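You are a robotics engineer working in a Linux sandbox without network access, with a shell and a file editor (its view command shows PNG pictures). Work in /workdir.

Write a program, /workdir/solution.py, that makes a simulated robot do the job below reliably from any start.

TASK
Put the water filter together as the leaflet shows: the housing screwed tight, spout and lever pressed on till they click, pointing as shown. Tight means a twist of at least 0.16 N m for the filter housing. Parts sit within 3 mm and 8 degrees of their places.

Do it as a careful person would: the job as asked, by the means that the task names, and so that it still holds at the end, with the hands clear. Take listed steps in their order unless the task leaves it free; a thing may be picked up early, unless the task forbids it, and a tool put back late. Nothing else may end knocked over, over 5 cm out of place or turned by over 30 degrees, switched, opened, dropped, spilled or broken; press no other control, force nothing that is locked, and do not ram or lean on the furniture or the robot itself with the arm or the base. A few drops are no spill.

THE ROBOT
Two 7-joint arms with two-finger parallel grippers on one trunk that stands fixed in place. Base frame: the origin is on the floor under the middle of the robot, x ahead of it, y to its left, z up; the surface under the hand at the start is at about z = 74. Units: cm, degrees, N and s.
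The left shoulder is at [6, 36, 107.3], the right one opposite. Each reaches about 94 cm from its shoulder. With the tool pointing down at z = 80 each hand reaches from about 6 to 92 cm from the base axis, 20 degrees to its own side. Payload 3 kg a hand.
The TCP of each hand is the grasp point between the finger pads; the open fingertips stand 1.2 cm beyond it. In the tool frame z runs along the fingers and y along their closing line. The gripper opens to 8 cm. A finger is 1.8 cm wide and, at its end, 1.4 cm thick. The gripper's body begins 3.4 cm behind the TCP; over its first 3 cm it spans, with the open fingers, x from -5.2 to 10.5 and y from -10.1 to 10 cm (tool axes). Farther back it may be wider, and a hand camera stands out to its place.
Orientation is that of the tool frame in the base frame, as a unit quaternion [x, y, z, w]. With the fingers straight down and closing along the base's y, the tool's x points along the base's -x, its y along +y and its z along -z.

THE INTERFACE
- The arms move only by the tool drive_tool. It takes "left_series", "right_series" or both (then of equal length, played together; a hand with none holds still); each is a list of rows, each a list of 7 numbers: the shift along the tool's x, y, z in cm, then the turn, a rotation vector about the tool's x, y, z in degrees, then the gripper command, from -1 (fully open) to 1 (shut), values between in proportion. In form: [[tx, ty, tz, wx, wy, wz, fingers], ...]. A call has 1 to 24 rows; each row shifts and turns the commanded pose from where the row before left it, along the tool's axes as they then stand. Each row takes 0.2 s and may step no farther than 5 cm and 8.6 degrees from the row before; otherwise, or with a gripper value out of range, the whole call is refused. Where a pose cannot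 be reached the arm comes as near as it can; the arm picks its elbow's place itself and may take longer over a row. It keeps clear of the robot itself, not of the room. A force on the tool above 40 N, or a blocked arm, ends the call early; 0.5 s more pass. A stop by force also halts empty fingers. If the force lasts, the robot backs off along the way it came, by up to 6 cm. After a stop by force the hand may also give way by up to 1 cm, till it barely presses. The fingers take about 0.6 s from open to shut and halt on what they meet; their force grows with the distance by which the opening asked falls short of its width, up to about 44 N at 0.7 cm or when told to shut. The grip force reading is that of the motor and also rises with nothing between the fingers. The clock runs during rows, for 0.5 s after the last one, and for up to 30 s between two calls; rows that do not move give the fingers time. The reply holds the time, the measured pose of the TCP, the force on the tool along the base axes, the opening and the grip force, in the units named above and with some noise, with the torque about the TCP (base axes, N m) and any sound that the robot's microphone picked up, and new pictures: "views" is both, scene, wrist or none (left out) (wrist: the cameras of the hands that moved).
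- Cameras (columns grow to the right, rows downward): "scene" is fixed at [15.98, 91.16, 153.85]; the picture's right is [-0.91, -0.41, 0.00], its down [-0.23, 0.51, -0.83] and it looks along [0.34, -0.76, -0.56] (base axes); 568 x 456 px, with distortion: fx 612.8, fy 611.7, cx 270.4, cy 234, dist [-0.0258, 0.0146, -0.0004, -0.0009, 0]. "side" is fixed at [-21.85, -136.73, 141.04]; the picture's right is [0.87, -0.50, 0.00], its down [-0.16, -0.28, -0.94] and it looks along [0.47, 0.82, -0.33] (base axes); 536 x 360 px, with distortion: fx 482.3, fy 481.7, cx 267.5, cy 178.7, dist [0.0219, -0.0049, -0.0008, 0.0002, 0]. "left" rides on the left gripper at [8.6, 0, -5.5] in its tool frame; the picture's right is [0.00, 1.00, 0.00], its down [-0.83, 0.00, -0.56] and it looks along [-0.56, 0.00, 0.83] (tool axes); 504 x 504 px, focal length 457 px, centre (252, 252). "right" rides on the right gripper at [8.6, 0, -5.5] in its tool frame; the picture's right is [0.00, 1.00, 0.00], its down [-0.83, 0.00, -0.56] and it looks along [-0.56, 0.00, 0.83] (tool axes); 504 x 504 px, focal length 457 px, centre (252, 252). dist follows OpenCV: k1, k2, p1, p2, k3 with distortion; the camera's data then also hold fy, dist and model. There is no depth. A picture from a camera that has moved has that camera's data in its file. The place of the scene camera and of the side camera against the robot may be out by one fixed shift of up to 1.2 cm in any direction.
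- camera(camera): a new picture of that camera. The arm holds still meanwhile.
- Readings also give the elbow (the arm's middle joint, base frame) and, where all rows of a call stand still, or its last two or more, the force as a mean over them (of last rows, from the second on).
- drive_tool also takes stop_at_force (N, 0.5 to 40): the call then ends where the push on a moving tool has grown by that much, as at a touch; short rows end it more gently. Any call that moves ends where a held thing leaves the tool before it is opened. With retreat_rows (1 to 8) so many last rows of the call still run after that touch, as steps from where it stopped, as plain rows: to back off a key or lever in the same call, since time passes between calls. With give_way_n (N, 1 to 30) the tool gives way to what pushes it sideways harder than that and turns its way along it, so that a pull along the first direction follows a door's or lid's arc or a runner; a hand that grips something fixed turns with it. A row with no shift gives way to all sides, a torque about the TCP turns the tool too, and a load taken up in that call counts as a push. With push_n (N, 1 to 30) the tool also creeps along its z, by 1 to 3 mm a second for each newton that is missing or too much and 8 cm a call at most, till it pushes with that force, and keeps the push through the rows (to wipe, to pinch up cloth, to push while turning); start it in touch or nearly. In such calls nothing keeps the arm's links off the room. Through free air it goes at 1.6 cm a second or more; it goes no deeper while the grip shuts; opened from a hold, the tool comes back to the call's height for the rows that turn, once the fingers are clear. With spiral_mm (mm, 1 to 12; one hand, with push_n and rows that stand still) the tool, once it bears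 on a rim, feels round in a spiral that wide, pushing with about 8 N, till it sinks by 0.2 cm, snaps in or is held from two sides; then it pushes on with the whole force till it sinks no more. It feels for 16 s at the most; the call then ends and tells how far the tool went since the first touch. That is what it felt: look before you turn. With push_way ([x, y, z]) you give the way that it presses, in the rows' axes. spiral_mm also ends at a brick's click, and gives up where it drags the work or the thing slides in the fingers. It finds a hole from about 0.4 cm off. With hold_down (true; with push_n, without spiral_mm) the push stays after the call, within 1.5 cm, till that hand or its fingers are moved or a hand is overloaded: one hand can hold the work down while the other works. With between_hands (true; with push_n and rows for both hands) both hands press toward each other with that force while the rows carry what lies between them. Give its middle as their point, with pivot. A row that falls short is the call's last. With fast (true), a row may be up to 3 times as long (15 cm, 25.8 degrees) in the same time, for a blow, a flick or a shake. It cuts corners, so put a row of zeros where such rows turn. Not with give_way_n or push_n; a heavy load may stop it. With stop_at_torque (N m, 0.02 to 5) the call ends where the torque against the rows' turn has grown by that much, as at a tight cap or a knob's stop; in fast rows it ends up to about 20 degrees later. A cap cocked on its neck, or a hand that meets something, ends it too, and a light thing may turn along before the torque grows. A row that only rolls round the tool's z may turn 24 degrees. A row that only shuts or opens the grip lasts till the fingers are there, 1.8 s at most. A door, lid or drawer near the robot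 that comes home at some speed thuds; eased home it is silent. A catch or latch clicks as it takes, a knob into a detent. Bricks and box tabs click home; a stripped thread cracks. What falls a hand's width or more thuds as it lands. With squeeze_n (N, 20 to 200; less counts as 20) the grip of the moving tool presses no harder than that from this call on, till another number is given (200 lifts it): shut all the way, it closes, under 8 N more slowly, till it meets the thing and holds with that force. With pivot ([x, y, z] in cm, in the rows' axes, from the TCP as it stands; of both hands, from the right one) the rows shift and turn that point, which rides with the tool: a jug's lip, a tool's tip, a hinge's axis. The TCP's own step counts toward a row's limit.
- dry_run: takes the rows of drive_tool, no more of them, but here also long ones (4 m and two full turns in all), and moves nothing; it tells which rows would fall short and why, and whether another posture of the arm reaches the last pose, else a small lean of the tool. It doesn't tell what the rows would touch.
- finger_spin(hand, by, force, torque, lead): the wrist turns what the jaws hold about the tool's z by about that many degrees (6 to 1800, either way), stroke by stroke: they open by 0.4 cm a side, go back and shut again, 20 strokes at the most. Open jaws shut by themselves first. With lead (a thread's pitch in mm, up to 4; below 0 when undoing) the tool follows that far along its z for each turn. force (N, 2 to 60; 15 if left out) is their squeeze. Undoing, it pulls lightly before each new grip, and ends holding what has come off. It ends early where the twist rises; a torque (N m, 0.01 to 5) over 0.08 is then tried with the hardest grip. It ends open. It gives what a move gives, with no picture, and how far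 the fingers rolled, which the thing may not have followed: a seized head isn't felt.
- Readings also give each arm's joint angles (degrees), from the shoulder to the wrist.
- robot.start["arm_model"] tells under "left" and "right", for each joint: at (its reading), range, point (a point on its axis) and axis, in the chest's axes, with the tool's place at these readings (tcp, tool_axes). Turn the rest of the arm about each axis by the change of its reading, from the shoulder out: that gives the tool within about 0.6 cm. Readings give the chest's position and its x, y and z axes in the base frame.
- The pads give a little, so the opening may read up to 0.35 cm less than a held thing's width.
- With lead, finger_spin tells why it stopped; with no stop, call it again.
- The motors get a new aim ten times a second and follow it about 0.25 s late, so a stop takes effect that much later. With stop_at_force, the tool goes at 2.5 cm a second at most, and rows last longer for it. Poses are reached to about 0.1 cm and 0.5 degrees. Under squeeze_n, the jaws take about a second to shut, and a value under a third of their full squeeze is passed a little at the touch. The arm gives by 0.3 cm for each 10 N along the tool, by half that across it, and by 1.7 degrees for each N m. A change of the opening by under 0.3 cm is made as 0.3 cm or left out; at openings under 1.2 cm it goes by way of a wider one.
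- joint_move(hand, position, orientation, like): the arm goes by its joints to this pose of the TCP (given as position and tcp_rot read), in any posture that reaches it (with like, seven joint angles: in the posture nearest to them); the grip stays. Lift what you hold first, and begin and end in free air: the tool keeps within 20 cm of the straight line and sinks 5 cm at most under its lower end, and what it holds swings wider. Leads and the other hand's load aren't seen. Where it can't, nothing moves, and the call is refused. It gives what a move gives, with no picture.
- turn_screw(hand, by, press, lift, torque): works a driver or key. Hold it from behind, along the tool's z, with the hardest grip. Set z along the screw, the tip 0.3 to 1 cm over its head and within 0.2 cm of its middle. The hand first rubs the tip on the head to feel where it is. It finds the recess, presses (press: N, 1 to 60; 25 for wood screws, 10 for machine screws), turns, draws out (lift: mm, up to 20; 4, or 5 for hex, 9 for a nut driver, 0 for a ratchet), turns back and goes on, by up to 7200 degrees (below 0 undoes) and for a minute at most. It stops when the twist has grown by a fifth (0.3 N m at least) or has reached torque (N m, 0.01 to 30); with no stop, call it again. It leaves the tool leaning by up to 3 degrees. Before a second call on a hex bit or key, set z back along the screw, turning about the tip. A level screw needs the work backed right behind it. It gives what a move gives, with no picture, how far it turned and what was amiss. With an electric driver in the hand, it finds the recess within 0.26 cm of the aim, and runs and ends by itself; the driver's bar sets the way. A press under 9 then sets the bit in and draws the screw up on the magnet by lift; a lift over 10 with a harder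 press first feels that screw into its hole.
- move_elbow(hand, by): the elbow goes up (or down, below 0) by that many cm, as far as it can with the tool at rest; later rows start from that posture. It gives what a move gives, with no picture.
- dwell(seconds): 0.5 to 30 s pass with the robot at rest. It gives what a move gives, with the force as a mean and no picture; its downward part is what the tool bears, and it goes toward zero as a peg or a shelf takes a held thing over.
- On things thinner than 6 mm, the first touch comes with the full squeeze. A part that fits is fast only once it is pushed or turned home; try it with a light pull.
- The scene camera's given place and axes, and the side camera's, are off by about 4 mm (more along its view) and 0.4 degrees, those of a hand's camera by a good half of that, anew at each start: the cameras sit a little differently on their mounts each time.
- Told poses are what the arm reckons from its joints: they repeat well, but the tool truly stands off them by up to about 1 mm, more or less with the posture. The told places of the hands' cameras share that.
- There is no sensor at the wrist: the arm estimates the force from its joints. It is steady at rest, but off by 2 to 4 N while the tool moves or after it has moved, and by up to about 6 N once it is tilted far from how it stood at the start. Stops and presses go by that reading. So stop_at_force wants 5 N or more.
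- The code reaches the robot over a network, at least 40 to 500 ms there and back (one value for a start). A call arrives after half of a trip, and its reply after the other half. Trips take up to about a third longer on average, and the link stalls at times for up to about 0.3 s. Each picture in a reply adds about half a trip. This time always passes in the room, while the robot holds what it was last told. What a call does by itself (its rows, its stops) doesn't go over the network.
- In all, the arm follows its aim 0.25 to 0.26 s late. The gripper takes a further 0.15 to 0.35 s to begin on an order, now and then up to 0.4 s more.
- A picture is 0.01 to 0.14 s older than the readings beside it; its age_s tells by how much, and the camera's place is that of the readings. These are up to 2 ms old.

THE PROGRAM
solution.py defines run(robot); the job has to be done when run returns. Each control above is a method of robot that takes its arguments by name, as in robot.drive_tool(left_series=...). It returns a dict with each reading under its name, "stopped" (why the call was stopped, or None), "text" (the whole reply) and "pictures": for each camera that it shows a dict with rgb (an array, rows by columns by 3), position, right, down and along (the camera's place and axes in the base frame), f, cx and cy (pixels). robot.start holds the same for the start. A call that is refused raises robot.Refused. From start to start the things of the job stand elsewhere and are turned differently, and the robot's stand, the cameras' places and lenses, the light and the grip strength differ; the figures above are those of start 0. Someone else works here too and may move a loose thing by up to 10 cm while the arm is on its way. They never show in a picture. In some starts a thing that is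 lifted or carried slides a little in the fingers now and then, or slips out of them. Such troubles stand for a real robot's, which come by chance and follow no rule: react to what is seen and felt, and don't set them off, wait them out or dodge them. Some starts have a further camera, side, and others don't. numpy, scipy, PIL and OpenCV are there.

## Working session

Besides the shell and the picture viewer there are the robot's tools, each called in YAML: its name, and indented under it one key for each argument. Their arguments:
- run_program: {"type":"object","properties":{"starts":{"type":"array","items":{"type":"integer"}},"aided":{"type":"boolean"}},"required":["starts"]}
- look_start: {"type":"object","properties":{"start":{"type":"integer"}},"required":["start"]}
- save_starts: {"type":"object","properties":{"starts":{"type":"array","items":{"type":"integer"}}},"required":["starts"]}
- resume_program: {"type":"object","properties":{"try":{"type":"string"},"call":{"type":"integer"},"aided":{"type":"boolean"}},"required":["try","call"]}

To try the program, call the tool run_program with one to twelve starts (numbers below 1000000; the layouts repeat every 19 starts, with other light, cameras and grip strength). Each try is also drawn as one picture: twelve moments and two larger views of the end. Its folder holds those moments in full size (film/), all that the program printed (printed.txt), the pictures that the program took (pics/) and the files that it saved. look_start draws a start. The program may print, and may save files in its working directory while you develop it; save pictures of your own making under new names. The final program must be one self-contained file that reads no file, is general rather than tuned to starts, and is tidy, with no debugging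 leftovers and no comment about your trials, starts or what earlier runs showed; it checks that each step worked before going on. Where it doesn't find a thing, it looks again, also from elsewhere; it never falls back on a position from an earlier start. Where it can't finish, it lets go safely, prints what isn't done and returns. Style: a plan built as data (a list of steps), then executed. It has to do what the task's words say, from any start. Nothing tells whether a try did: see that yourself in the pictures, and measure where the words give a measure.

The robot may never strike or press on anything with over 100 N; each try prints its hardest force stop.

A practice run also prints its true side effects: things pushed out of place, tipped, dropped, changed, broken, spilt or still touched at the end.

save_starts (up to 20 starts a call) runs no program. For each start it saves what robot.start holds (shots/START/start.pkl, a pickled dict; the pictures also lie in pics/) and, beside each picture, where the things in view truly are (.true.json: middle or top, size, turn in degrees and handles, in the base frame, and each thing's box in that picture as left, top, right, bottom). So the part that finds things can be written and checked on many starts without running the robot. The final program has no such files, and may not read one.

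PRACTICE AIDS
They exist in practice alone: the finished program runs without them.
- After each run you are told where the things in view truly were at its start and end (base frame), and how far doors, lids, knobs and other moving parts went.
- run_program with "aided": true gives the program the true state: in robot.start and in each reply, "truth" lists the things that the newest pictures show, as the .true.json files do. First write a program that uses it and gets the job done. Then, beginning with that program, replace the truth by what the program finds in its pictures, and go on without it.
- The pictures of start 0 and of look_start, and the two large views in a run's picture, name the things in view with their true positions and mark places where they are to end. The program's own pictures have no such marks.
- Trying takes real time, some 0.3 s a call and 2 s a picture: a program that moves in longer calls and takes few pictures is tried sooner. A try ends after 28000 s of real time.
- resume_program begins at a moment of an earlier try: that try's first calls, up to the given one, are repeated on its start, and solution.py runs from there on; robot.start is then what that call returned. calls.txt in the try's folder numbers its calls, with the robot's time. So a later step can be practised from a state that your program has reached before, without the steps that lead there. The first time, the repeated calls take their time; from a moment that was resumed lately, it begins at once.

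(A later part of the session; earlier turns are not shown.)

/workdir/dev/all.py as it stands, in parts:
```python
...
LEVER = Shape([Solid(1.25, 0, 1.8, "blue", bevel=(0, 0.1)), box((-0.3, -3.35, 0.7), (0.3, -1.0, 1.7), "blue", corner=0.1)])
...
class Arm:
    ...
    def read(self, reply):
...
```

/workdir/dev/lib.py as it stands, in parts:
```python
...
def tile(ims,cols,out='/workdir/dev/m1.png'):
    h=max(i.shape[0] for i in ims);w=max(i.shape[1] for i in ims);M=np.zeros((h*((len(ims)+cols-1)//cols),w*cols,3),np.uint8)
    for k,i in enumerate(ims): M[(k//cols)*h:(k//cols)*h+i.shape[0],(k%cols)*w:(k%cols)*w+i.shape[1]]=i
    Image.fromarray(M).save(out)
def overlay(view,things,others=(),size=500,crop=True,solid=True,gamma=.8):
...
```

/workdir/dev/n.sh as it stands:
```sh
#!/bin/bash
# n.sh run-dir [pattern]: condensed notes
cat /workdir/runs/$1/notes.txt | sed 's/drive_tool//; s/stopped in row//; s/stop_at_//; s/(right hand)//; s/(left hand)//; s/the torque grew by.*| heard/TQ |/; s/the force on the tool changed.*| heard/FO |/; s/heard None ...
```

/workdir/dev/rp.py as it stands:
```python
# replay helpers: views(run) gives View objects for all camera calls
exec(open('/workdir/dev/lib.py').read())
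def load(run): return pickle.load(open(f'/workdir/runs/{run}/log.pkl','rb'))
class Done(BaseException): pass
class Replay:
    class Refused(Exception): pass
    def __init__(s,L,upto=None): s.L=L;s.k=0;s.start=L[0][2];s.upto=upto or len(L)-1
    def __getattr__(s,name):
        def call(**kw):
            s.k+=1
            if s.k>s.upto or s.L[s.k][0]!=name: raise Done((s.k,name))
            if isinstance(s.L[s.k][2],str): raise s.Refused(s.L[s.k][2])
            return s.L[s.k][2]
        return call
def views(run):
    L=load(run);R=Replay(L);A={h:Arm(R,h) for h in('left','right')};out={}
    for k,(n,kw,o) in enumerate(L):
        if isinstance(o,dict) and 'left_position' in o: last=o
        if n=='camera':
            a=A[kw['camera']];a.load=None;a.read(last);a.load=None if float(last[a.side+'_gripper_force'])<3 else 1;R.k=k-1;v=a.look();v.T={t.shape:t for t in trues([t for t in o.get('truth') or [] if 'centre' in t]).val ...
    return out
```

```bash
cd /workdir/dev; ./n.sh 026_start62 'note' 200; cat > q10.py <<'E'
exec(open('/workdir/dev/rp.py').read())
ims=[]
for r,ks in(('026_start63',(196,201,206,214)),('026_start61',(195,200,205,211))):
    V=views(r);print(list(V)[-8:])
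    for k in ks:
        k=min(V,key=lambda j:abs(j-k));v=V[k];ims.append(overlay(v,[v.T[LEVER]],size=480,crop=True,gamma=.6))
tile(ims,4)
E
python q10.py
```

```text
 15   17.4   note base [55.65 -5.16 76.9 ] h-76.5 l0.0 ERR [ 0.05 -0.16 -0.  ] Y -76.0 tilt 0 sup 0.33 score 1.08
 15   17.4   note housing [37.83  7.25 77.59] h-94.7 l90.0 ERR [ 0.03 -0.05 -0.01] Y -90.0 tilt 90 sup 0.31 score 0.82
 15   17.4   note stand [ 37.84 -19.16  75.35] h-81.7 l0.0 sup 0.66 score 1.52
 15   17.4   note sleeve [33.73 27.1  78.2 ] h0.1 l0.0 ERR [0.03 0.   0.  ] Y 13.0 tilt 0 sup 0.53 score 1.23
 15   17.4   note cartridge [66.81 28.82 77.65] h-0.0 l0.0 ERR [0.01 0.02 0.05] Y 51.0 tilt 0 sup 0.81 score 1.71
 15   17.4   note stopper [ 55.29 -20.72  75.29] h0.3 l0.0 ERR [-0.01 -0.12 -0.01] Y -56.0 tilt 0 sup 0.48 score 1.19
 15   17.4   note lever [53.03 13.37 74.89] h-171.3 l0.0 ERR [ 0.03 -0.13 -0.01] Y -172.0 tilt 0 sup 0.55 score 1.14
 15   17.4   note seal [61.22 21.58 74.6 ] h-0.0 l0.0 ERR [ 0.02 -0.02 -0.  ] Y -30.0 tilt 0 sup 0.58 score 1.23
 15   17.4   note spout [ 38.55 -23.54  81.1 ] h-81.0 l3.0 ERR [-0.05 -0.04  0.  ] Y -81.0 tilt 3 sup 0.66 score 1.38
[184, 190, 196, 201, 203, 206, 208, 214]
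[180, 183, 189, 195, 200, 202, 205, 211]
```

View /workdir/dev/m1.png

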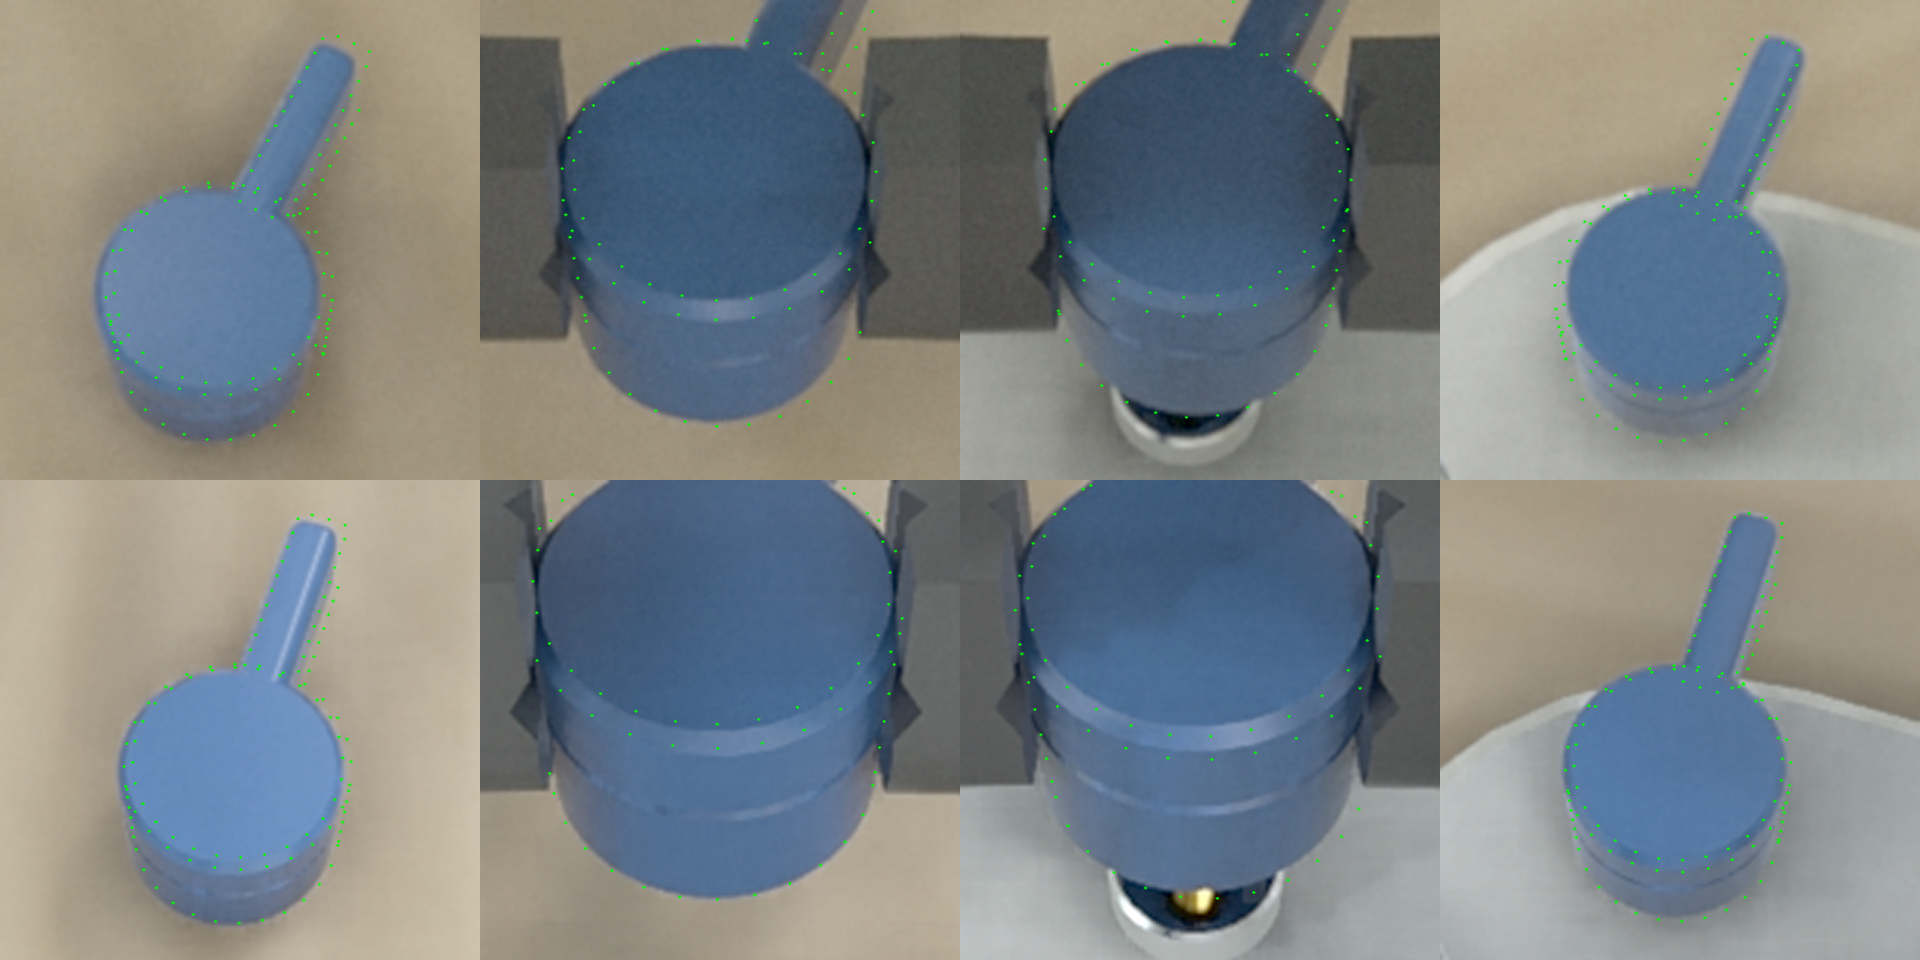

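```bash
cd /workdir/dev && wc -l src/*.py tail.py && cat src/a_geometry.py src/b_solids.py src/c_chain.py src/d_parts.py
```

```text
   93 src/a_geometry.py
  191 src/b_solids.py
   78 src/c_chain.py
   67 src/d_parts.py
  156 src/e_vision.py
  130 src/f_find.py
  131 src/g_arm.py
  235 src/h_planning.py
  450 src/i_job.py
   76 tail.py
 1607 total
import functools
import itertools
from typing import NamedTuple

import cv2
import numpy as np
from scipy.spatial.transform import Rotation

X, Y, Z = np.eye(3)


def first(items):
    return items[0]


def unit(v):
    v = np.asarray(v, float)
    return v / np.maximum(np.linalg.norm(v, axis=-1, keepdims=True), 1e-12)


def frame(position=(0, 0, 0), rotation=np.eye(3)):
    pose = np.eye(4)
    pose[:3, :3], pose[:3, 3] = rotation, position
    return pose


def shift(x=0.0, y=0.0, z=0.0):
    return frame((x, y, z))


def turn(axis, degrees):
    return frame(rotation=Rotation.from_rotvec(np.radians(degrees) * np.asarray(axis, float)).as_matrix())


def inverse(pose):
    return frame(-pose[:3, :3].T @ pose[:3, 3], pose[:3, :3].T)


def carry(pose, points):
    """The points of a frame, in the frame that it stands in."""
    return np.asarray(points, float) @ pose[:3, :3].T + pose[:3, 3]


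def raised(pose, height):
    return shift(z=height) @ pose


def at_level(pose, z):
    return raised(pose, z - pose[2, 3])


def rotation_between(start, end):
    """Rotation vector in degrees, in the axes of start."""
    return np.degrees(Rotation.from_matrix(start[:3, :3].T @ end[:3, :3]).as_rotvec())


def distance(a, b):
    return float(np.linalg.norm(a[:3, 3] - b[:3, 3]))


def angle(a, b):
    return float(np.linalg.norm(rotation_between(a, b)))


def wrap(degrees):
    return (degrees + 180) % 360 - 180


def heading(pose):
    return float(np.degrees(np.arctan2(pose[1, 0], pose[0, 0])))


def lean(pose):
    """Degrees between the z of the pose and straight up."""
    return float(np.degrees(np.arccos(np.clip(pose[2, 2], -1, 1))))


def between(start, end, spin=0.0, stride=4.0, swing=7.5):
    """Poses on the straight way from start to end, `spin` degrees of the turn being about the vertical."""
    rest = rotation_between(start, turn(Z, -spin) @ end)
    count = int(max(np.ceil(distance(start, end) / stride), np.ceil((abs(spin) + np.linalg.norm(rest)) / swing), 1))
    return [frame(start[:3, 3] + (end[:3, 3] - start[:3, 3]) * part,
                  (turn(Z, spin * part) @ start @ turn(rest, part))[:3, :3])
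            for part in np.arange(1, count + 1) / count]


def spin_between(start, end):
    """The part of the turn from start to end that is about the vertical, in degrees."""
    q = Rotation.from_matrix(end[:3, :3] @ start[:3, :3].T).as_quat()
    return float(wrap(2 * np.degrees(np.arctan2(q[2], q[3]))))


DOWN = turn(Y, 180)


# ---------------------------------------------------------------- solids

def spread(low, high, spacing):
    return np.linspace(low, high, int(np.ceil(abs(high - low) / spacing)) + 1)


def along(corners, spacing, least=2):
    """Evenly spaced points on a line through the corners, and its direction at each."""
    corners = np.asarray(corners, float)
    run = np.r_[0, np.cumsum(np.linalg.norm(np.diff(corners, axis=0), axis=1))]
    count = max(int(run[-1] / spacing), least)
    at = (np.arange(count) + 0.5) * run[-1] / count
    before, points, after = [np.column_stack([np.interp(at + step, run, c) for c in corners.T])
                             for step in (-0.02, 0.0, 0.02)]
    return points, unit(after - before)


class Solid:
    """A cylinder along the z of the frame `at`; a `core` stretches it into a box with rounded corners."""

    def __init__(self, radius, low, high, paint=None, bore=0.0, lead_in=0.0, bevel=(0.0, 0.0), core=(0.0, 0.0),
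                 at=np.eye(4), rims=True):
        self.radius, self.low, self.high, self.paint = radius, low, high, paint
        self.bore, self.lead_in, self.bevel, self.core, self.at, self.has_rims = bore, lead_in, bevel, core, at, rims
        self.back = np.linalg.inv(at)
        self.profile = sorted({(radius - bevel[0], low), (radius, low + bevel[0]),
                               (radius, high - bevel[1]), (radius - bevel[1], high)})
        self.hull = np.vstack([self.ring(r, z, 22.5) for r, z in self.profile])
        self.mouth = self.ring(bore, high, 22.5)

    def ring(self, radius, z, step=7.5):
        """The corners of a closed level outline."""
        arc = np.radians(np.arange(0, 91, step))
        corners = [(sx * self.core[0] + radius * np.cos(a), sy * self.core[1] + radius * np.sin(a), z)
                   for k, (sx, sy) in enumerate([(1, 1), (-1, 1), (-1, -1), (1, -1)]) for a in arc + k * np.pi / 2]
        return carry(self.at, corners + corners[:1])

    def gap(self, points):
        """How far the points are outside the solid."""
        p = carry(self.back, points)
        x, y, z = np.abs(p[..., 0]) - self.core[0], np.abs(p[..., 1]) - self.core[1], p[..., 2]
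        r = np.hypot(np.maximum(x, 0), np.maximum(y, 0)) + np.minimum(np.maximum(x, y), 0)
        side, end = r - self.radius, np.maximum(self.low - z, z - self.high)
        if self.bore:
            side = np.maximum(side, self.bore + np.clip(end + self.lead_in, 0, self.lead_in) - r)
        gap = np.hypot(np.maximum(side, 0), np.maximum(end, 0)) + np.minimum(np.maximum(side, end), 0)
        if any(self.bevel):
            corner = np.maximum(self.low - z + self.bevel[0], z - self.high + self.bevel[1])
            gap = np.maximum(gap, (r - self.radius + corner) * 0.707)
        return gap

    def skin(self, spacing):
        reach = np.add(self.core, self.radius)
        grid = np.stack(np.meshgrid(*[spread(-r, r, spacing) for r in reach], [self.low, self.high]), -1)
        faces = carry(self.at, grid.reshape(-1, 3))
        walls = [along(self.ring(self.radius, z), spacing, 6)[0] for z in spread(self.low, self.high, spacing)]
        return np.vstack(walls + [faces[self.gap(faces) < 0.01]])

    def hides(self, points, eye):
        """Which of the points the solid hides from the eye."""
        ways = unit(eye - points)
        p, w = carry(self.back, points), ways @ self.back[:3, :3].T + 1e-9
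        x, y = np.add(self.core, self.radius)
        cuts = (np.array([[[-x, -y, self.low]], [[x, y, self.high]]]) - p) / w
        enter = np.maximum(cuts.min(0).max(1), 0.1)
        leave = np.minimum(cuts.max(0).min(1), np.linalg.norm(eye - points, axis=1))
        hit = enter < leave
        depths = np.linspace(enter[hit], leave[hit], 16)[..., None]
        hit[hit] = self.gap(points[hit] + depths * ways[hit]).min(0) < -0.012
        return hit

    def rims(self):
        mouths = {(self.bore + self.lead_in - depth, z + way * depth)
                  for z, way in ((self.low, 1), (self.high, -1)) for depth in (0, self.lead_in) if self.bore}
        return [along(self.ring(r, z), 0.3, 28) for r, z in self.profile + sorted(mouths) if self.has_rims]

    def edges(self, eye):
        """The rims, and the two lines at which the wall turns away from the eye."""
        x, y, _ = carry(self.back, eye)
        if any(self.core) or np.hypot(x, y) <= self.radius:
            return self.rims
        sides = np.arctan2(y, x) + np.array([1, -1]) * np.arccos(self.radius / np.hypot(x, y))
        ends = self.low + self.bevel[0], self.high - self.bevel[1]
        lines = [[(self.radius * np.cos(a), self.radius * np.sin(a), z) for z in ends] for a in sides]
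        return self.rims + [along(carry(self.at, line), 0.25, 1) for line in lines]


def box(low, high, paint=None, corner=0.0, at=np.eye(4), **more):
    middle, half = np.add(low, high) / 2, np.subtract(high, low) / 2
    return Solid(corner, low[2], high[2], paint, core=tuple(half[:2] - corner), at=at @ shift(*middle[:2]), **more)


def rod(start, end, radius, paint=None):
    way = np.subtract(end, start)
    rotation = Rotation.align_vectors([way], [Z])[0].as_matrix()
    return Solid(radius, 0, np.linalg.norm(way), paint, at=frame(start, rotation), rims=False)


class Shape:
    """A rigid body made of solids."""

    def __init__(self, solids, spacing=0.6):
        self.solids, self.spacing = solids, spacing
        self.hull = np.vstack([solid.hull for solid in solids])
        bulk = [np.prod(np.add(solid.core, solid.radius)) * (solid.high - solid.low) for solid in solids]
        self.middle = np.average([solid.hull.mean(0) for solid in solids], axis=0, weights=bulk)

    def skin(self):
        return np.vstack([solid.skin(self.spacing) for solid in self.solids])

    def gap(self, points):
        return np.min([solid.gap(points) for solid in self.solids], axis=0)

    def edges(self, eye):
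        points, ways = zip(*[edge for solid in self.solids for edge in solid.edges(eye)])
        return np.vstack(points), np.vstack(ways)


class Thing(NamedTuple):
    """A shape at a pose."""
    shape: Shape
    pose: np.ndarray

    @property
    def middle(self):
        return carry(self.pose, self.shape.middle)

    @property
    def hull(self):
        return carry(self.pose, self.shape.hull)

    @property
    def skin(self):
        return carry(self.pose, self.shape.skin)

    def moved(self, motion):
        return Thing(self.shape, motion @ self.pose)

    def gap(self, points):
        return self.shape.gap(carry(inverse(self.pose), points))

    def hides(self, points, eye):
        back = inverse(self.pose)
        points, eye = carry(back, points), carry(back, eye)
        return np.any([solid.hides(points, eye) for solid in self.shape.solids if solid.paint != "glass"], axis=0)


# ---------------------------------------------------------------- the hand

CAMERA = shift(8.56, 0, -5.43) @ turn(Y, -34.2) @ turn(Z, 90)
PAD_MIDDLE = 0.3

PALM = Shape([
    box((-2.0, -10.2, -5.5), (2.0, 10.2, -3.4)),
    box((-2.5, -10.4, -8.0), (2.5, 10.4, -5.5), corner=1.0),
    box((-3.2, -10.6, -12.5), (3.2, 10.6, -8.0), corner=2.5),
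    box((-5.3, -1.8, -8.3), (-2.0, 1.8, -4.3)),
    box((-1.45, -1.35, -2.8), (1.45, 1.35, 0.0), at=CAMERA),
    rod((9.0, 0, -6.9), (2.5, 0, -9.8), 0.7),
    Solid(4.8, -27.0, -10.0),
    box((0, -3.2, -15.0), (9.4, 3.2, -10.8), at=turn(Z, 135)),
], spacing=2.0)


class Fingers(Shape):
    """Both fingers at an opening. Their edges are the straight ones of the dark pads."""

    PAD_EDGES = np.array([[(0.672, 0.186, 1.148), (0.685, 0.836, 1.154)],
                          [(0.806, 0.936, 0.999), (0.835, 0.928, -0.301)],
                          [(0.754, 0.793, -0.503), (-0.796, 0.785, -0.514)],
                          [(-0.937, 0.104, -0.445), (-0.928, 0.708, -0.466)],
                          [(-0.917, 0.004, -0.309), (-0.893, -0.008, 0.189)]])

    def __init__(self, opening):
        half = self.half = opening / 2
        pad = (-0.9, half, -0.5), (0.9, half + 1.45, 1.2)
        root = (-1.05, half + 0.8, -3.5), (1.05, half + 2.6, -0.5)
        super().__init__([box(*corners, at=turn(Z, side)) for corners in (pad, root) for side in (0, 180)])

    def edges(self, eye):
        points, ways = zip(*[along((line + self.half * Y) * (1, side, 1), 1.0, 12)
                             for line in self.PAD_EDGES for side in (1, -1)])
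        return np.vstack(points), np.vstack(ways)


def hand(opening):
    return [Thing(PALM, np.eye(4)), Thing(Fingers(opening), np.eye(4))]


# ---------------------------------------------------------------- arm kinematics

class Chain:
    """The joints of one arm. All methods take a batch of postures or poses."""

    EASY = np.array([0.0, 10.0, 8.0, 110.0, 0.0, 60.0, -45.0])
    PULL = np.array([0.0, 0.0, 1.0, 0.0, 0.3, 0.0, 0.0])

    def __init__(self, model, chest):
        self.at = np.array(model["at"], float)
        self.low, self.high = np.array(model["range"], float).T
        self.points = carry(chest, model["point"])
        self.axes = unit(np.array(model["axis"]) @ chest[:3, :3].T)
        self.tool = chest @ frame(model["tcp"], np.array(model["tool_axes"]).T)
        self.shoulder = self.points[0]

    def forward(self, joints):
        """Tool poses, and a point and the direction of each joint's axis."""
        moved = np.tile(np.eye(4), (len(joints), 1, 1))
        points, axes = [], []
        for k, change in enumerate(np.radians(joints - self.at).T):
            points.append(moved[:, :3, :3] @ self.points[k] + moved[:, :3, 3])
            axes.append(moved[:, :3, :3] @ self.axes[k])
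            cross = np.cross(np.eye(3), self.axes[k])
            step = np.tile(np.eye(4), (len(joints), 1, 1))
            step[:, :3, :3] += np.multiply.outer(np.sin(change), cross)
            step[:, :3, :3] += np.multiply.outer(1 - np.cos(change), cross @ cross)
            step[:, :3, 3] = self.points[k] - step[:, :3, :3] @ self.points[k]
            moved = moved @ step
        return moved @ self.tool, np.stack(points, 1), np.stack(axes, 1)

    def solve(self, poses, joints, steps, pull=0.0):
        """Move the postures toward the poses. Gives them, and how many degrees each has to spare."""
        for _ in range(steps):
            tool, points, axes = self.forward(joints)
            twist = Rotation.from_matrix(poses[:, :3, :3] @ tool[:, :3, :3].transpose(0, 2, 1)).as_rotvec()
            error = np.hstack([(poses[:, :3, 3] - tool[:, :3, 3]) / 30, twist])
            rate = np.concatenate([np.cross(axes, tool[:, None, :3, 3] - points) / 30, axes], 2).transpose(0, 2, 1)
            wish = np.radians(pull * self.PULL * (self.EASY - joints))[..., None]
            damped = rate @ rate.transpose(0, 2, 1) + 2e-3 * np.eye(6)
            change = wish + rate.transpose(0, 2, 1) @ np.linalg.solve(damped, error[..., None] - rate @ wish)
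            change = np.degrees(change[..., 0])
            change /= np.maximum(np.abs(change).max(1, keepdims=True) / 25, 1)
            joints = np.clip(joints + change, self.low, self.high)
        spare = np.minimum(joints - self.low, self.high - joints)
        spare[:, 3] = np.minimum(joints[:, 3] - 32, 2 * (self.high[3] - joints[:, 3]))
        return joints, np.where(np.linalg.norm(error, axis=1) < 0.02, spare.min(1), -90.0)

    def postures(self, poses):
        """The elbow-up posture for each pose, and its degrees to spare."""
        poses = np.asarray(poses)
        joints = np.tile(self.EASY, (len(poses), 1))
        reach = poses[:, :3, 3] - 20 * poses[:, :3, 2] - self.shoulder
        joints[:, 0] = np.degrees(np.arctan2(reach[:, 1], reach[:, 0])) * np.sign(self.axes[0][2])
        tool, _, axes = self.forward(joints)
        left_over = Rotation.from_matrix(poses[:, :3, :3] @ tool[:, :3, :3].transpose(0, 2, 1)).as_quat()
        roll = 2 * np.degrees(np.arctan2((left_over[:, :3] * axes[:, 6]).sum(1), left_over[:, 3]))
        joints[:, 6] = np.clip(joints[:, 6] + wrap(roll), self.low[6], self.high[6])
        joints, _ = self.solve(poses, joints, 14, pull=0.4)
        return self.solve(poses, joints, 3)

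    def follow(self, path, joints):
        """The postures along a path from the given one, and the least degrees to spare at each."""
        postures, spares, joints = [], [], np.array([joints], float)
        for pose in path:
            joints, spare = self.solve(pose[None], joints, 3)
            postures.append(joints[0])
            spares.append(spare[0])
        return np.array(postures), np.array(spares)

    def balls(self, joints):
        """Centres of balls that cover the forearm and the wrist, in each posture."""
        _, points, axes = self.forward(joints)
        elbow, wrist = points[:, 3], points[:, 5]
        along = [wrist + (elbow - wrist) * part for part in (0.0, 0.2, 0.4, 0.6, 0.8, 1.0)]
        return np.stack(along + [wrist + side * axes[:, 5] for side in (-5.0, 5.0)], 1)


# ---------------------------------------------------------------- the parts, each standing as it does in the filter

TABLE = 74.0
POST, SOCKET, STEM = shift(-3.3, 0), shift(5.2, 1.8), shift(4.5, -2.6)
ARCH = [(2.7 - 2.7 * np.cos(a), 0, 8.6 + 2.7 * np.sin(a)) for a in np.radians(np.arange(0, 181, 15))] + [(5.4, 0, 7.3)]


def rubber_seal(width):
    """The seal, squeezed to a width along its y."""
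    return Shape([Solid(1.3, 0, 1.2, "red", bore=0.63, lead_in=0.11, bevel=(0.11, 0.11),
                        at=np.diag([1, width / 2.6, 1, 1]))])


BASE = Shape([
    box((-8.4, -5.3, 0), (8.4, 5.3, 2.6), "pale", corner=4.9, bevel=(0.2, 0.4)),
    Solid(3.1, 2.6, 3.8, "pale", bore=2.75, bevel=(0, 0.13), at=POST),
    Solid(0.6, 2.6, 5.8, "pale", bevel=(0, 0.14), at=POST),
    Solid(1.11, 2.6, 4.6, "pale", bore=0.52, lead_in=0.1, bevel=(0, 0.1), at=SOCKET),
    Solid(0.8, 2.6, 3.1, "pale", bevel=(0, 0.06), at=STEM),
    Solid(0.3, 3.1, 3.97, "pale", bevel=(0, 0.05), at=STEM),
    rod((-3.3, 5.3, 1.2), (-3.3, 7.1, 1.2), 0.3, "pale")])
SEAL = rubber_seal(2.6)
CARTRIDGE = Shape([Solid(1.7, 0, 7.3, "dark", bore=0.64, lead_in=0.13, bevel=(0.13, 0.13))])
SLEEVE = Shape([Solid(2.51, 0, 8.4, "pale", bore=1.75, lead_in=0.08, bevel=(0.09, 0.09))])
STOPPER = Shape([Solid(0.55, 0, 1.0, "blue"), Solid(2.4, 1.0, 1.35, "blue"),
                 Solid(0.9, 1.35, 2.6, "blue", bevel=(0, 0.1))])
HOUSING = Shape([Solid(3.6, 0, 1.4, "blue", bore=3.19, bevel=(0.08, 0.08)), Solid(3.51, 1.4, 10.6, "glass", bore=3.2),
                 Solid(3.28, 10.6, 11.1, "glass"), Solid(1.92, 11.1, 12.93, "blue")])
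SPOUT = Shape([Solid(0.5, 0, 1.6, "chrome"), Solid(0.95, 1.6, 3.1, "chrome"), rod((0, 0, 3.1), ARCH[0], 0.45, "chrome")]
              + [rod(a, b, 0.45, "chrome") for a, b in zip(ARCH, ARCH[1:])])
LEVER = Shape([Solid(1.25, 0, 1.8, "blue", bevel=(0, 0.1)), box((-0.3, -3.35, 0.7), (0.3, -1.0, 1.7), "blue", corner=0.1)])
STAND = Shape([box((-7, -3, 0), (7, 3, 1.1), "wood")]
              + [Solid(1.3, 1.1, 2.7, "wood", bore=0.6, at=shift(x)) for x in (2.0, -4.3)])
LEAFLET = Shape([box((0, -22, 0), (10, 22, 30.5), "pale", at=turn(Y, 30))], spacing=1.5)

STAND_HOLE = shift(2.0, 0, 1.37)
IN_STAND = STAND_HOLE @ turn(Y, 3)


def resting(shape, *turns):
    """The poses in which a shape lies on the table after each of the turns, its middle over the origin."""
    return [shift(*-carry(pose, shape.middle)[:2], -carry(pose, shape.hull)[:, 2].min()) @ pose for pose in turns]


class Kind(NamedTuple):
    """What a thing looks like and how it can lie. Round things are the same after any turn about their z."""
    name: str
    shape: Shape
    paint: str
    tips: list
    round: bool = False


UPRIGHT, LYING, UPSIDE_DOWN = np.eye(4), turn(Y, 90), turn(Y, 180)
KINDS = {kind.name: kind for kind in [
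    Kind("base", BASE, "pale", [UPRIGHT]),
    Kind("housing", HOUSING, "glass", [LYING, UPRIGHT], True),
    Kind("stand", STAND, "wood", [UPRIGHT]),
    Kind("sleeve", SLEEVE, "pale", [UPRIGHT, LYING], True),
    Kind("cartridge", CARTRIDGE, "dark", [UPRIGHT, LYING], True),
    Kind("stopper", STOPPER, "blue", [UPRIGHT, turn(Y, 27), UPSIDE_DOWN, turn(Y, 141)], True),
    Kind("lever", LEVER, "blue", [UPRIGHT, UPSIDE_DOWN]),
    Kind("seal", SEAL, "red", [UPRIGHT, LYING], True),
    Kind("spout", SPOUT, "chrome", [turn(X, 90), turn(X, -90)]),
]}
```

```bash
cd /workdir/dev && cat src/e_vision.py src/f_find.py
```

```text
# ---------------------------------------------------------------- pictures

PAINTS = {name: np.uint16(1 << bit) for bit, name in enumerate(
    ["any", "table", "chrome", "red", "wood", "blue", "glass", "pale", "dark"])}


def filled(like, pixels):
    """A mask as large as `like`, with the convex hull of the pixels set."""
    corners = cv2.convexHull(np.rint(np.clip(pixels, -2000, 2000) * 16).astype(np.int32))
    return cv2.fillConvexPoly(np.zeros(like.shape[:2], np.uint8), corners, 1, shift=4)


class View:
    """A picture of a hand camera, with the pose that it was taken from and what of the robot is in the way."""

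    def __init__(self, picture, pose, in_front):
        self.rgb, self.focal = picture["rgb"], picture["f"]
        self.centre = np.array([picture["cx"], picture["cy"]]) - 0.5
        self.size = np.array(self.rgb.shape[1::-1])
        self.pose, self.eye, self.in_front = pose, pose[:3, 3], in_front
        self.smooth = cv2.GaussianBlur(self.rgb.astype(np.float32), (0, 0), 0.8)

    def project(self, points):
        p = (points - self.eye) @ self.pose[:3, :3]
        return p[..., :2] / np.maximum(p[..., 2:], 0.1) * self.focal + self.centre

    def faces(self, points):
        return bool(((points - self.eye) @ self.pose[:3, 2]).max() > 1)

    def shows(self, pixels, margin=0):
        return ((pixels >= margin) & (pixels <= self.size - 1 - margin)).all(-1)

    def scale(self, point):
        """Pixels to the centimetre at a point."""
        return self.focal / max((point - self.eye) @ self.pose[:3, 2], 5.0)

    def sample(self, layer, pixels, border=cv2.BORDER_REPLICATE):
        return cv2.remap(layer, pixels.astype(np.float32), None, cv2.INTER_LINEAR, borderMode=border)

    def silhouette(self, things):
        """Which pixels the things cover."""
        cover = np.zeros(self.rgb.shape[:2], np.uint8)
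        for thing in things:
            for solid in thing.shape.solids:
                corners = carry(thing.pose, solid.hull)
                cover |= filled(cover, self.project(corners)) * self.faces(corners)
        return cover > 0

    def paints(self):
        """For each pixel the paints that it may have, as bits. Colours are taken against the wood of the table."""
        tone = np.log(self.smooth + 4)
        red, blue = tone[..., 0] - tone[..., 1], tone[..., 2] - tone[..., 1]
        wood = (red > 0) & (red < 0.3) & (blue > -0.7) & (blue < -0.12) & (red < -0.9 * blue)
        tone -= np.median(tone[wood], axis=0) if wood.mean() > 0.03 else np.log([150, 130, 100])
        red, cold, light = tone[..., 0] - tone[..., 1], tone[..., 2] - tone[..., 0], tone[..., 1]
        table = (np.abs(cold) < 0.11) & (np.abs(red) < 0.09) & (light > -0.9)
        masks = {"table": table, "chrome": ~table | (np.abs(light) > 0.4), "red": (red > 0.4) & (cold < -0.25),
                 "wood": (cold < -0.15) & (red > 0.08) & (red < 0.4), "blue": cold > 0.7,
                 "glass": (cold > 0.33) & (light > -0.9), "pale": (cold > 0.11) & (cold < 0.52) & (light > -0.7),
                 "dark": (light < -0.55) & (cold > 0.05) & (cold < 0.7)}
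        return sum(mask * PAINTS[name] for name, mask in masks.items())

    def edge_strength(self, pixels, across, reach):
        """How strong an edge runs across each given way, at half pixels from -reach to reach. From 0 to 1."""
        steps = np.arange(-reach - 1, reach + 1.1, 0.5)[:, None]
        sideways = across[:, None, ::-1] * (1, -1)
        line = pixels[:, None] + steps * across[:, None]
        colours = np.mean([self.sample(self.smooth, line + k * sideways) for k in (-1.5, 0.0, 1.5)], axis=0)
        change = np.linalg.norm(colours[:, 4:] - colours[:, :-4], axis=2) / (colours[:, 2:-2].mean(2) + 40)
        return change ** 2 / (change ** 2 + 0.07 ** 2) * 0.8 + 0.2 * change / (change + 0.5)


# ---------------------------------------------------------------- fitting a shape to the edges in pictures

class Outline:
    """The visible edges of a thing in some views, and how they would move with it about the frame `hinge`."""

    def __init__(self, thing, views, others, hinge, reach):
        self.reach = reach
        rates, strengths = [np.zeros((0, 6))], [np.zeros((0, 4 * reach + 1))]
        for view in views:
            points, ways = thing.shape.edges(carry(inverse(thing.pose), view.eye))
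            points, ways = carry(thing.pose, points), ways @ thing.pose[:3, :3].T
            seen = view.shows(view.project(points), 3)
            for blocker in others + view.in_front:
                seen[seen] = ~blocker.hides(points[seen], view.eye)
            if not seen.any():
                continue
            points, ways = points[seen], ways[seen]
            pixels = view.project(points)
            across = unit(view.project(points + 0.01 * ways) - pixels)[:, ::-1] * (1, -1)
            axes = hinge[:3, :3].T
            flows = list(axes) + [np.radians(np.cross(axis, points - hinge[:3, 3])) for axis in axes]
            rates.append(np.column_stack([((view.project(points + 0.01 * flow) - pixels) * across).sum(1) / 0.01
                                          for flow in flows]))
            strengths.append(view.edge_strength(pixels, across, reach))
        self.rates, strength = np.vstack(rates), np.vstack(strengths)
        self.count = len(self.rates)
        before, here, after = strength[:, :-2], strength[:, 1:-1], strength[:, 2:]
        self.peaks = np.where((here > before) & (here >= after), here, 0.0)
        self.places = (np.arange(1 - 2 * reach, 2 * reach)
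                       + np.clip((before - after) / np.minimum(2 * (before + after - 2 * here), -1e-9), -1, 1)) / 2

    def search(self, doubt):
        """The change, out of a grid over the three most doubtful ways, that lays most edges on edges."""
        sway = doubt * np.sqrt(np.mean(self.rates ** 2, axis=0))
        ways = [k for k in np.argsort(-sway)[:3] if sway[k] > 0.7]
        counts = [int(np.clip(2 * sway[k], 2, 9)) for k in ways]
        changes = np.zeros((int(np.prod([2 * n + 1 for n in counts])), 6))
        changes[:, ways] = list(itertools.product(*[np.linspace(-2.5, 2.5, 2 * n + 1) for n in counts]))
        blur = max([1.0] + [1.5 * sway[k] / n for k, n in zip(ways, counts)])
        bell = np.exp(-0.5 * (np.arange(-int(5 * blur), int(5 * blur) + 1) / (2 * blur)) ** 2)
        worth = np.max([w * np.roll(self.peaks, k - len(bell) // 2, 1) for k, w in enumerate(bell)], axis=0)
        some = np.arange(0, self.count, self.count // 400 + 1)
        bins = np.rint(2 * (changes * doubt) @ self.rates[some].T).astype(int) + 2 * self.reach - 1
        score = worth[some, np.clip(bins, 0, worth.shape[1] - 1)].mean(1) - 0.004 * (changes ** 2).sum(1)
        return changes[score.argmax()] * doubt

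    def nearest(self, change, slack):
        """For each point after the change: the pixels to its likeliest edge, and how much that counts."""
        misses = self.places - (self.rates @ change)[:, None]
        worth = self.peaks / (1 + (misses / slack) ** 2)
        pick = np.arange(self.count), worth.argmax(1)
        return misses[pick], worth[pick] / (1 + (misses[pick] / slack) ** 2)

    def settle(self, doubt, so_far, slack):
        """The change that weighs the edges against the pose first believed, which lies `so_far` behind."""
        change, belief = np.zeros(6), np.diag(doubt ** -2.0)
        for wide in (2.0, 1.5, 1.0, 1.0):
            misses, weights = self.nearest(change, wide * slack)
            weighted = self.rates.T * weights * min(1.0, 60 / self.count)
            change += np.linalg.solve(weighted @ self.rates + belief, weighted @ misses - belief @ (so_far + change))
        return change


def fit(thing, views, others, doubt, hinge=None, solid=True):
    """Lay the thing on the pictures' edges. Gives it, and the share of its visible edges that the pictures bear out.

    `doubt` is how far it may be off, along (cm) and about (degrees) the axes of `hinge`.
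    """
    hinge = frame(thing.middle) if hinge is None else hinge
    doubt, total = np.maximum(doubt, 1e-4), np.zeros(6)
    slack = 1.0 if len(views) == 1 else 1.8
    size = np.linalg.norm(thing.hull - hinge[:3, 3], axis=1).max()
    sway = max(doubt[:3].max(), np.radians(doubt[3:].max()) * size) * max(view.scale(thing.middle) for view in views)
    now = thing
    for search in (1.0, 0.25, 0.0, 0.0):
        outline = Outline(now, views, others + [now] * solid, hinge, int(min(3 * search * sway, 90)) + 6)
        if outline.count < 12:
            return thing, 0.0
        total += outline.search(search * doubt) if search else outline.settle(doubt, total, slack)
        now = thing.moved(hinge @ frame(total[:3]) @ turn(total[3:], 1) @ inverse(hinge))
    return now, float(outline.nearest(np.zeros(6), 2 * slack)[1].mean())


# ---------------------------------------------------------------- finding things

CELL = 0.5
GROUND = np.stack(np.meshgrid(spread(15, 110, CELL), spread(-75, 75, CELL), [TABLE], indexing="ij"), -1)[:, :, 0]
ON_TABLE = np.array([0.4, 0.4, 0.02, 0.1, 0.1, 4.0])


def blurred(layer, width):
    return cv2.GaussianBlur(layer.astype(np.float32), (0, 0), width / CELL)


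class Search:
    """Looks through some views for things, leaving out the pixels that known things account for."""

    def __init__(self, views, known):
        self.views, self.known = views, []
        self.codes = [np.where(view.silhouette(view.in_front), 0, view.paints | PAINTS["any"]) for view in views]
        self.account_for(*known)

    def account_for(self, *things):
        self.known += things
        for view, codes in zip(self.views, self.codes):
            codes[view.silhouette(things)] = 0

    def from_above(self, paint, height):
        """For each cell, at a height over the table: in how many views it has the paint, and how many show it."""
        counts = 0
        for view, codes in zip(self.views, self.codes):
            layers = np.dstack([codes & PAINTS[paint] > 0, codes > 0]).astype(np.float32)
            counts = counts + view.sample(layers, view.project(GROUND + height * Z), cv2.BORDER_CONSTANT)
        return counts[..., 0], counts[..., 1]

    def likeness(self, thing, offsets=np.zeros((1, 3))):
        """At each offset: the share of the silhouette with the right paint, less the share of its halo with it."""
        breadth = np.prod(np.sort(np.ptp(thing.shape.hull, axis=0))[:2])
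        grain, tally = np.clip(breadth / 80, 0.2, 0.5), np.zeros((4, len(offsets)))
        halo = int(round(0.7 / grain))
        for view, codes in zip(self.views, self.codes):
            corners, step = view.project(thing.hull), grain * view.scale(thing.middle)
            if not view.shows(corners, -10).any() or np.ptp(corners) > 1500:
                continue
            low = corners.min(0) - (halo + 1) * step
            wanted = np.zeros(np.ceil(np.ptp(corners, axis=0)[::-1] / step).astype(int) + 2 * halo + 3, np.uint16)
            holes = np.zeros_like(wanted)
            for solid in thing.shape.solids:
                wanted |= filled(holes, (view.project(carry(thing.pose, solid.hull)) - low) / step) * PAINTS[solid.paint]
                if solid.bore and solid.paint == "pale":
                    holes |= filled(holes, (view.project(carry(thing.pose, solid.mouth)) - low) / step)
            around = (cv2.dilate(wanted, np.ones((2 * halo + 1,) * 2)) > 0) & (wanted == 0)
            shifts = view.project(thing.middle + offsets) - view.project(thing.middle)
            for row, cells in ((0, (wanted > 0) & (holes == 0)), (2, around)):
                pixels = low + np.argwhere(cells)[:, ::-1] * step + shifts[:, None]
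                seen = cv2.remap(codes, pixels.astype(np.float32), None, cv2.INTER_NEAREST)
                paint = np.bitwise_or.reduce(wanted, axis=None) if row else wanted[cells]
                tally[row:row + 2] += np.count_nonzero([seen & paint, seen], axis=2) * grain ** 2
        return tally[0] / np.maximum(tally[1], 0.3 * breadth) - 0.7 * tally[2] / (tally[3] + 0.3)

    def spots(self, kind, rest, area):
        """The few places in the area with a patch of the kind's paint and size."""
        hull = carry(rest, kind.shape.hull)
        width = np.sqrt(np.prod(np.ptp(hull[:, :2], axis=0))) / 2
        painted, shown = self.from_above(kind.paint, hull[:, 2].max() * 0.55)
        share = [blurred(painted, w) / (blurred(shown, w) + 0.1) for w in (0.7 * width, 1.7 * width)]
        patch = share[0] - share[1]
        peaks = np.argwhere((patch == cv2.dilate(patch, np.ones((7, 7)))) & (patch > 0.08) & (shown > 0.9) & area)
        return [GROUND[i, j] for i, j in peaks[np.argsort(-patch[tuple(peaks.T)])][:8]]

    def scan(self, shape, spot, rest, yaws):
        """For each yaw, the best likeness near the spot and the thing that has it."""
        reach = 1.0 + np.ptp(carry(rest, shape.hull)[:, :2], axis=0).max() / 5
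        offsets = np.array(list(itertools.product(*[np.linspace(-reach, reach, 11)] * 2, [0])))
        for yaw in yaws:
            thing = Thing(shape, frame(spot) @ turn(Z, yaw) @ rest)
            scores = self.likeness(thing, offsets)
            yield scores.max(), thing.moved(frame(offsets[scores.argmax()]))

    def judge(self, thing, doubt=ON_TABLE, hinge=None):
        """Fit the thing to the edges. Gives a score, which is about 1.5 for a true find, and the thing."""
        thing, support = fit(thing, self.views, self.known, doubt, hinge)
        return self.likeness(thing)[0] + support, thing

    def find(self, kind, area):
        """The score and the place of the likeliest thing of this kind in the area."""
        judged = [(0.0, None)]
        for number, rest in enumerate(resting(kind.shape, *kind.tips)):
            yaws = [0] if kind.round and abs(rest[2, 2]) > 0.99 else range(0, 360, 15)
            guesses = [guess for spot in self.spots(kind, rest, area) for guess in self.scan(kind.shape, spot, rest, yaws)]
            for likeness, guess in sorted(guesses, key=first)[::-1][:4]:
                if likeness > max(0.3, max(judged, key=first)[0] - 1.0):
                    score, thing = self.judge(guess)
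                    judged.append((score - 0.08 * (number > 0), thing))
        return max(judged, key=first)

    def table_top(self):
        """The cells within the edges of the table."""
        wood, shown = self.from_above("table", 0)
        sure = cv2.morphologyEx((wood > 0.75 * shown + 0.1).astype(np.uint8), cv2.MORPH_OPEN, np.ones((5, 5)))
        _, labels, stats, _ = cv2.connectedComponentsWithStats(sure)
        wood = np.isin(labels, 1 + np.flatnonzero(stats[1:, cv2.CC_STAT_AREA] * CELL ** 2 > 200))
        return np.outer(wood.any(1), wood.any(0))

    def clutter(self, top):
        """Points of what else may stand on the table: where no view sees through to the wood."""
        points = []
        for height in (1.5, 3.5, 5.0):
            wood, shown = self.from_above("table", height)
            taken = cv2.morphologyEx(((wood < 0.3) & (shown > 0.7) & top).astype(np.uint8), cv2.MORPH_OPEN, np.ones((4, 4)))
            points.append(GROUND[::3, ::3][taken[::3, ::3] > 0] + height * Z)
        return np.vstack(points)

    def leaflets(self):
        """The leaflets: paper that rises behind a long straight foot on the table."""
        (table, shown), (paper, _) = self.from_above("table", 0), self.from_above("pale", 0)
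        table, paper = [(layer / (shown + 1e-3)).astype(np.float32) for layer in (table, paper)]
        foot = np.roll(table, 2, 0) * np.roll(paper, -2, 0) * np.roll(paper, -6, 0)
        foot -= 0.5 * np.roll(table, -2, 0) + 0.5 * np.roll(table, -6, 0)
        yaws, steps, lengths = range(-14, 15), spread(-21, 21, CELL), []
        for yaw in yaws:
            line = np.zeros((len(steps),) * 2, np.float32)
            cells = carry(turn(Z, yaw), np.outer(steps, Y))[:, :2] / CELL + len(steps) // 2
            np.add.at(line, tuple(np.rint(cells).astype(int).T), CELL)
            lengths.append(cv2.filter2D(foot, -1, line, borderType=cv2.BORDER_CONSTANT) - 0.03 * abs(yaw))
        lengths, found = np.array(lengths), []
        while lengths.max() > 7:
            k, i, j = np.unravel_index(lengths.argmax(), lengths.shape)
            found.append(Thing(LEAFLET, frame(GROUND[i, j]) @ turn(Z, yaws[k])))
            lengths[:, :, max(j - len(steps), 0):j + len(steps)] = 0
        return found
```

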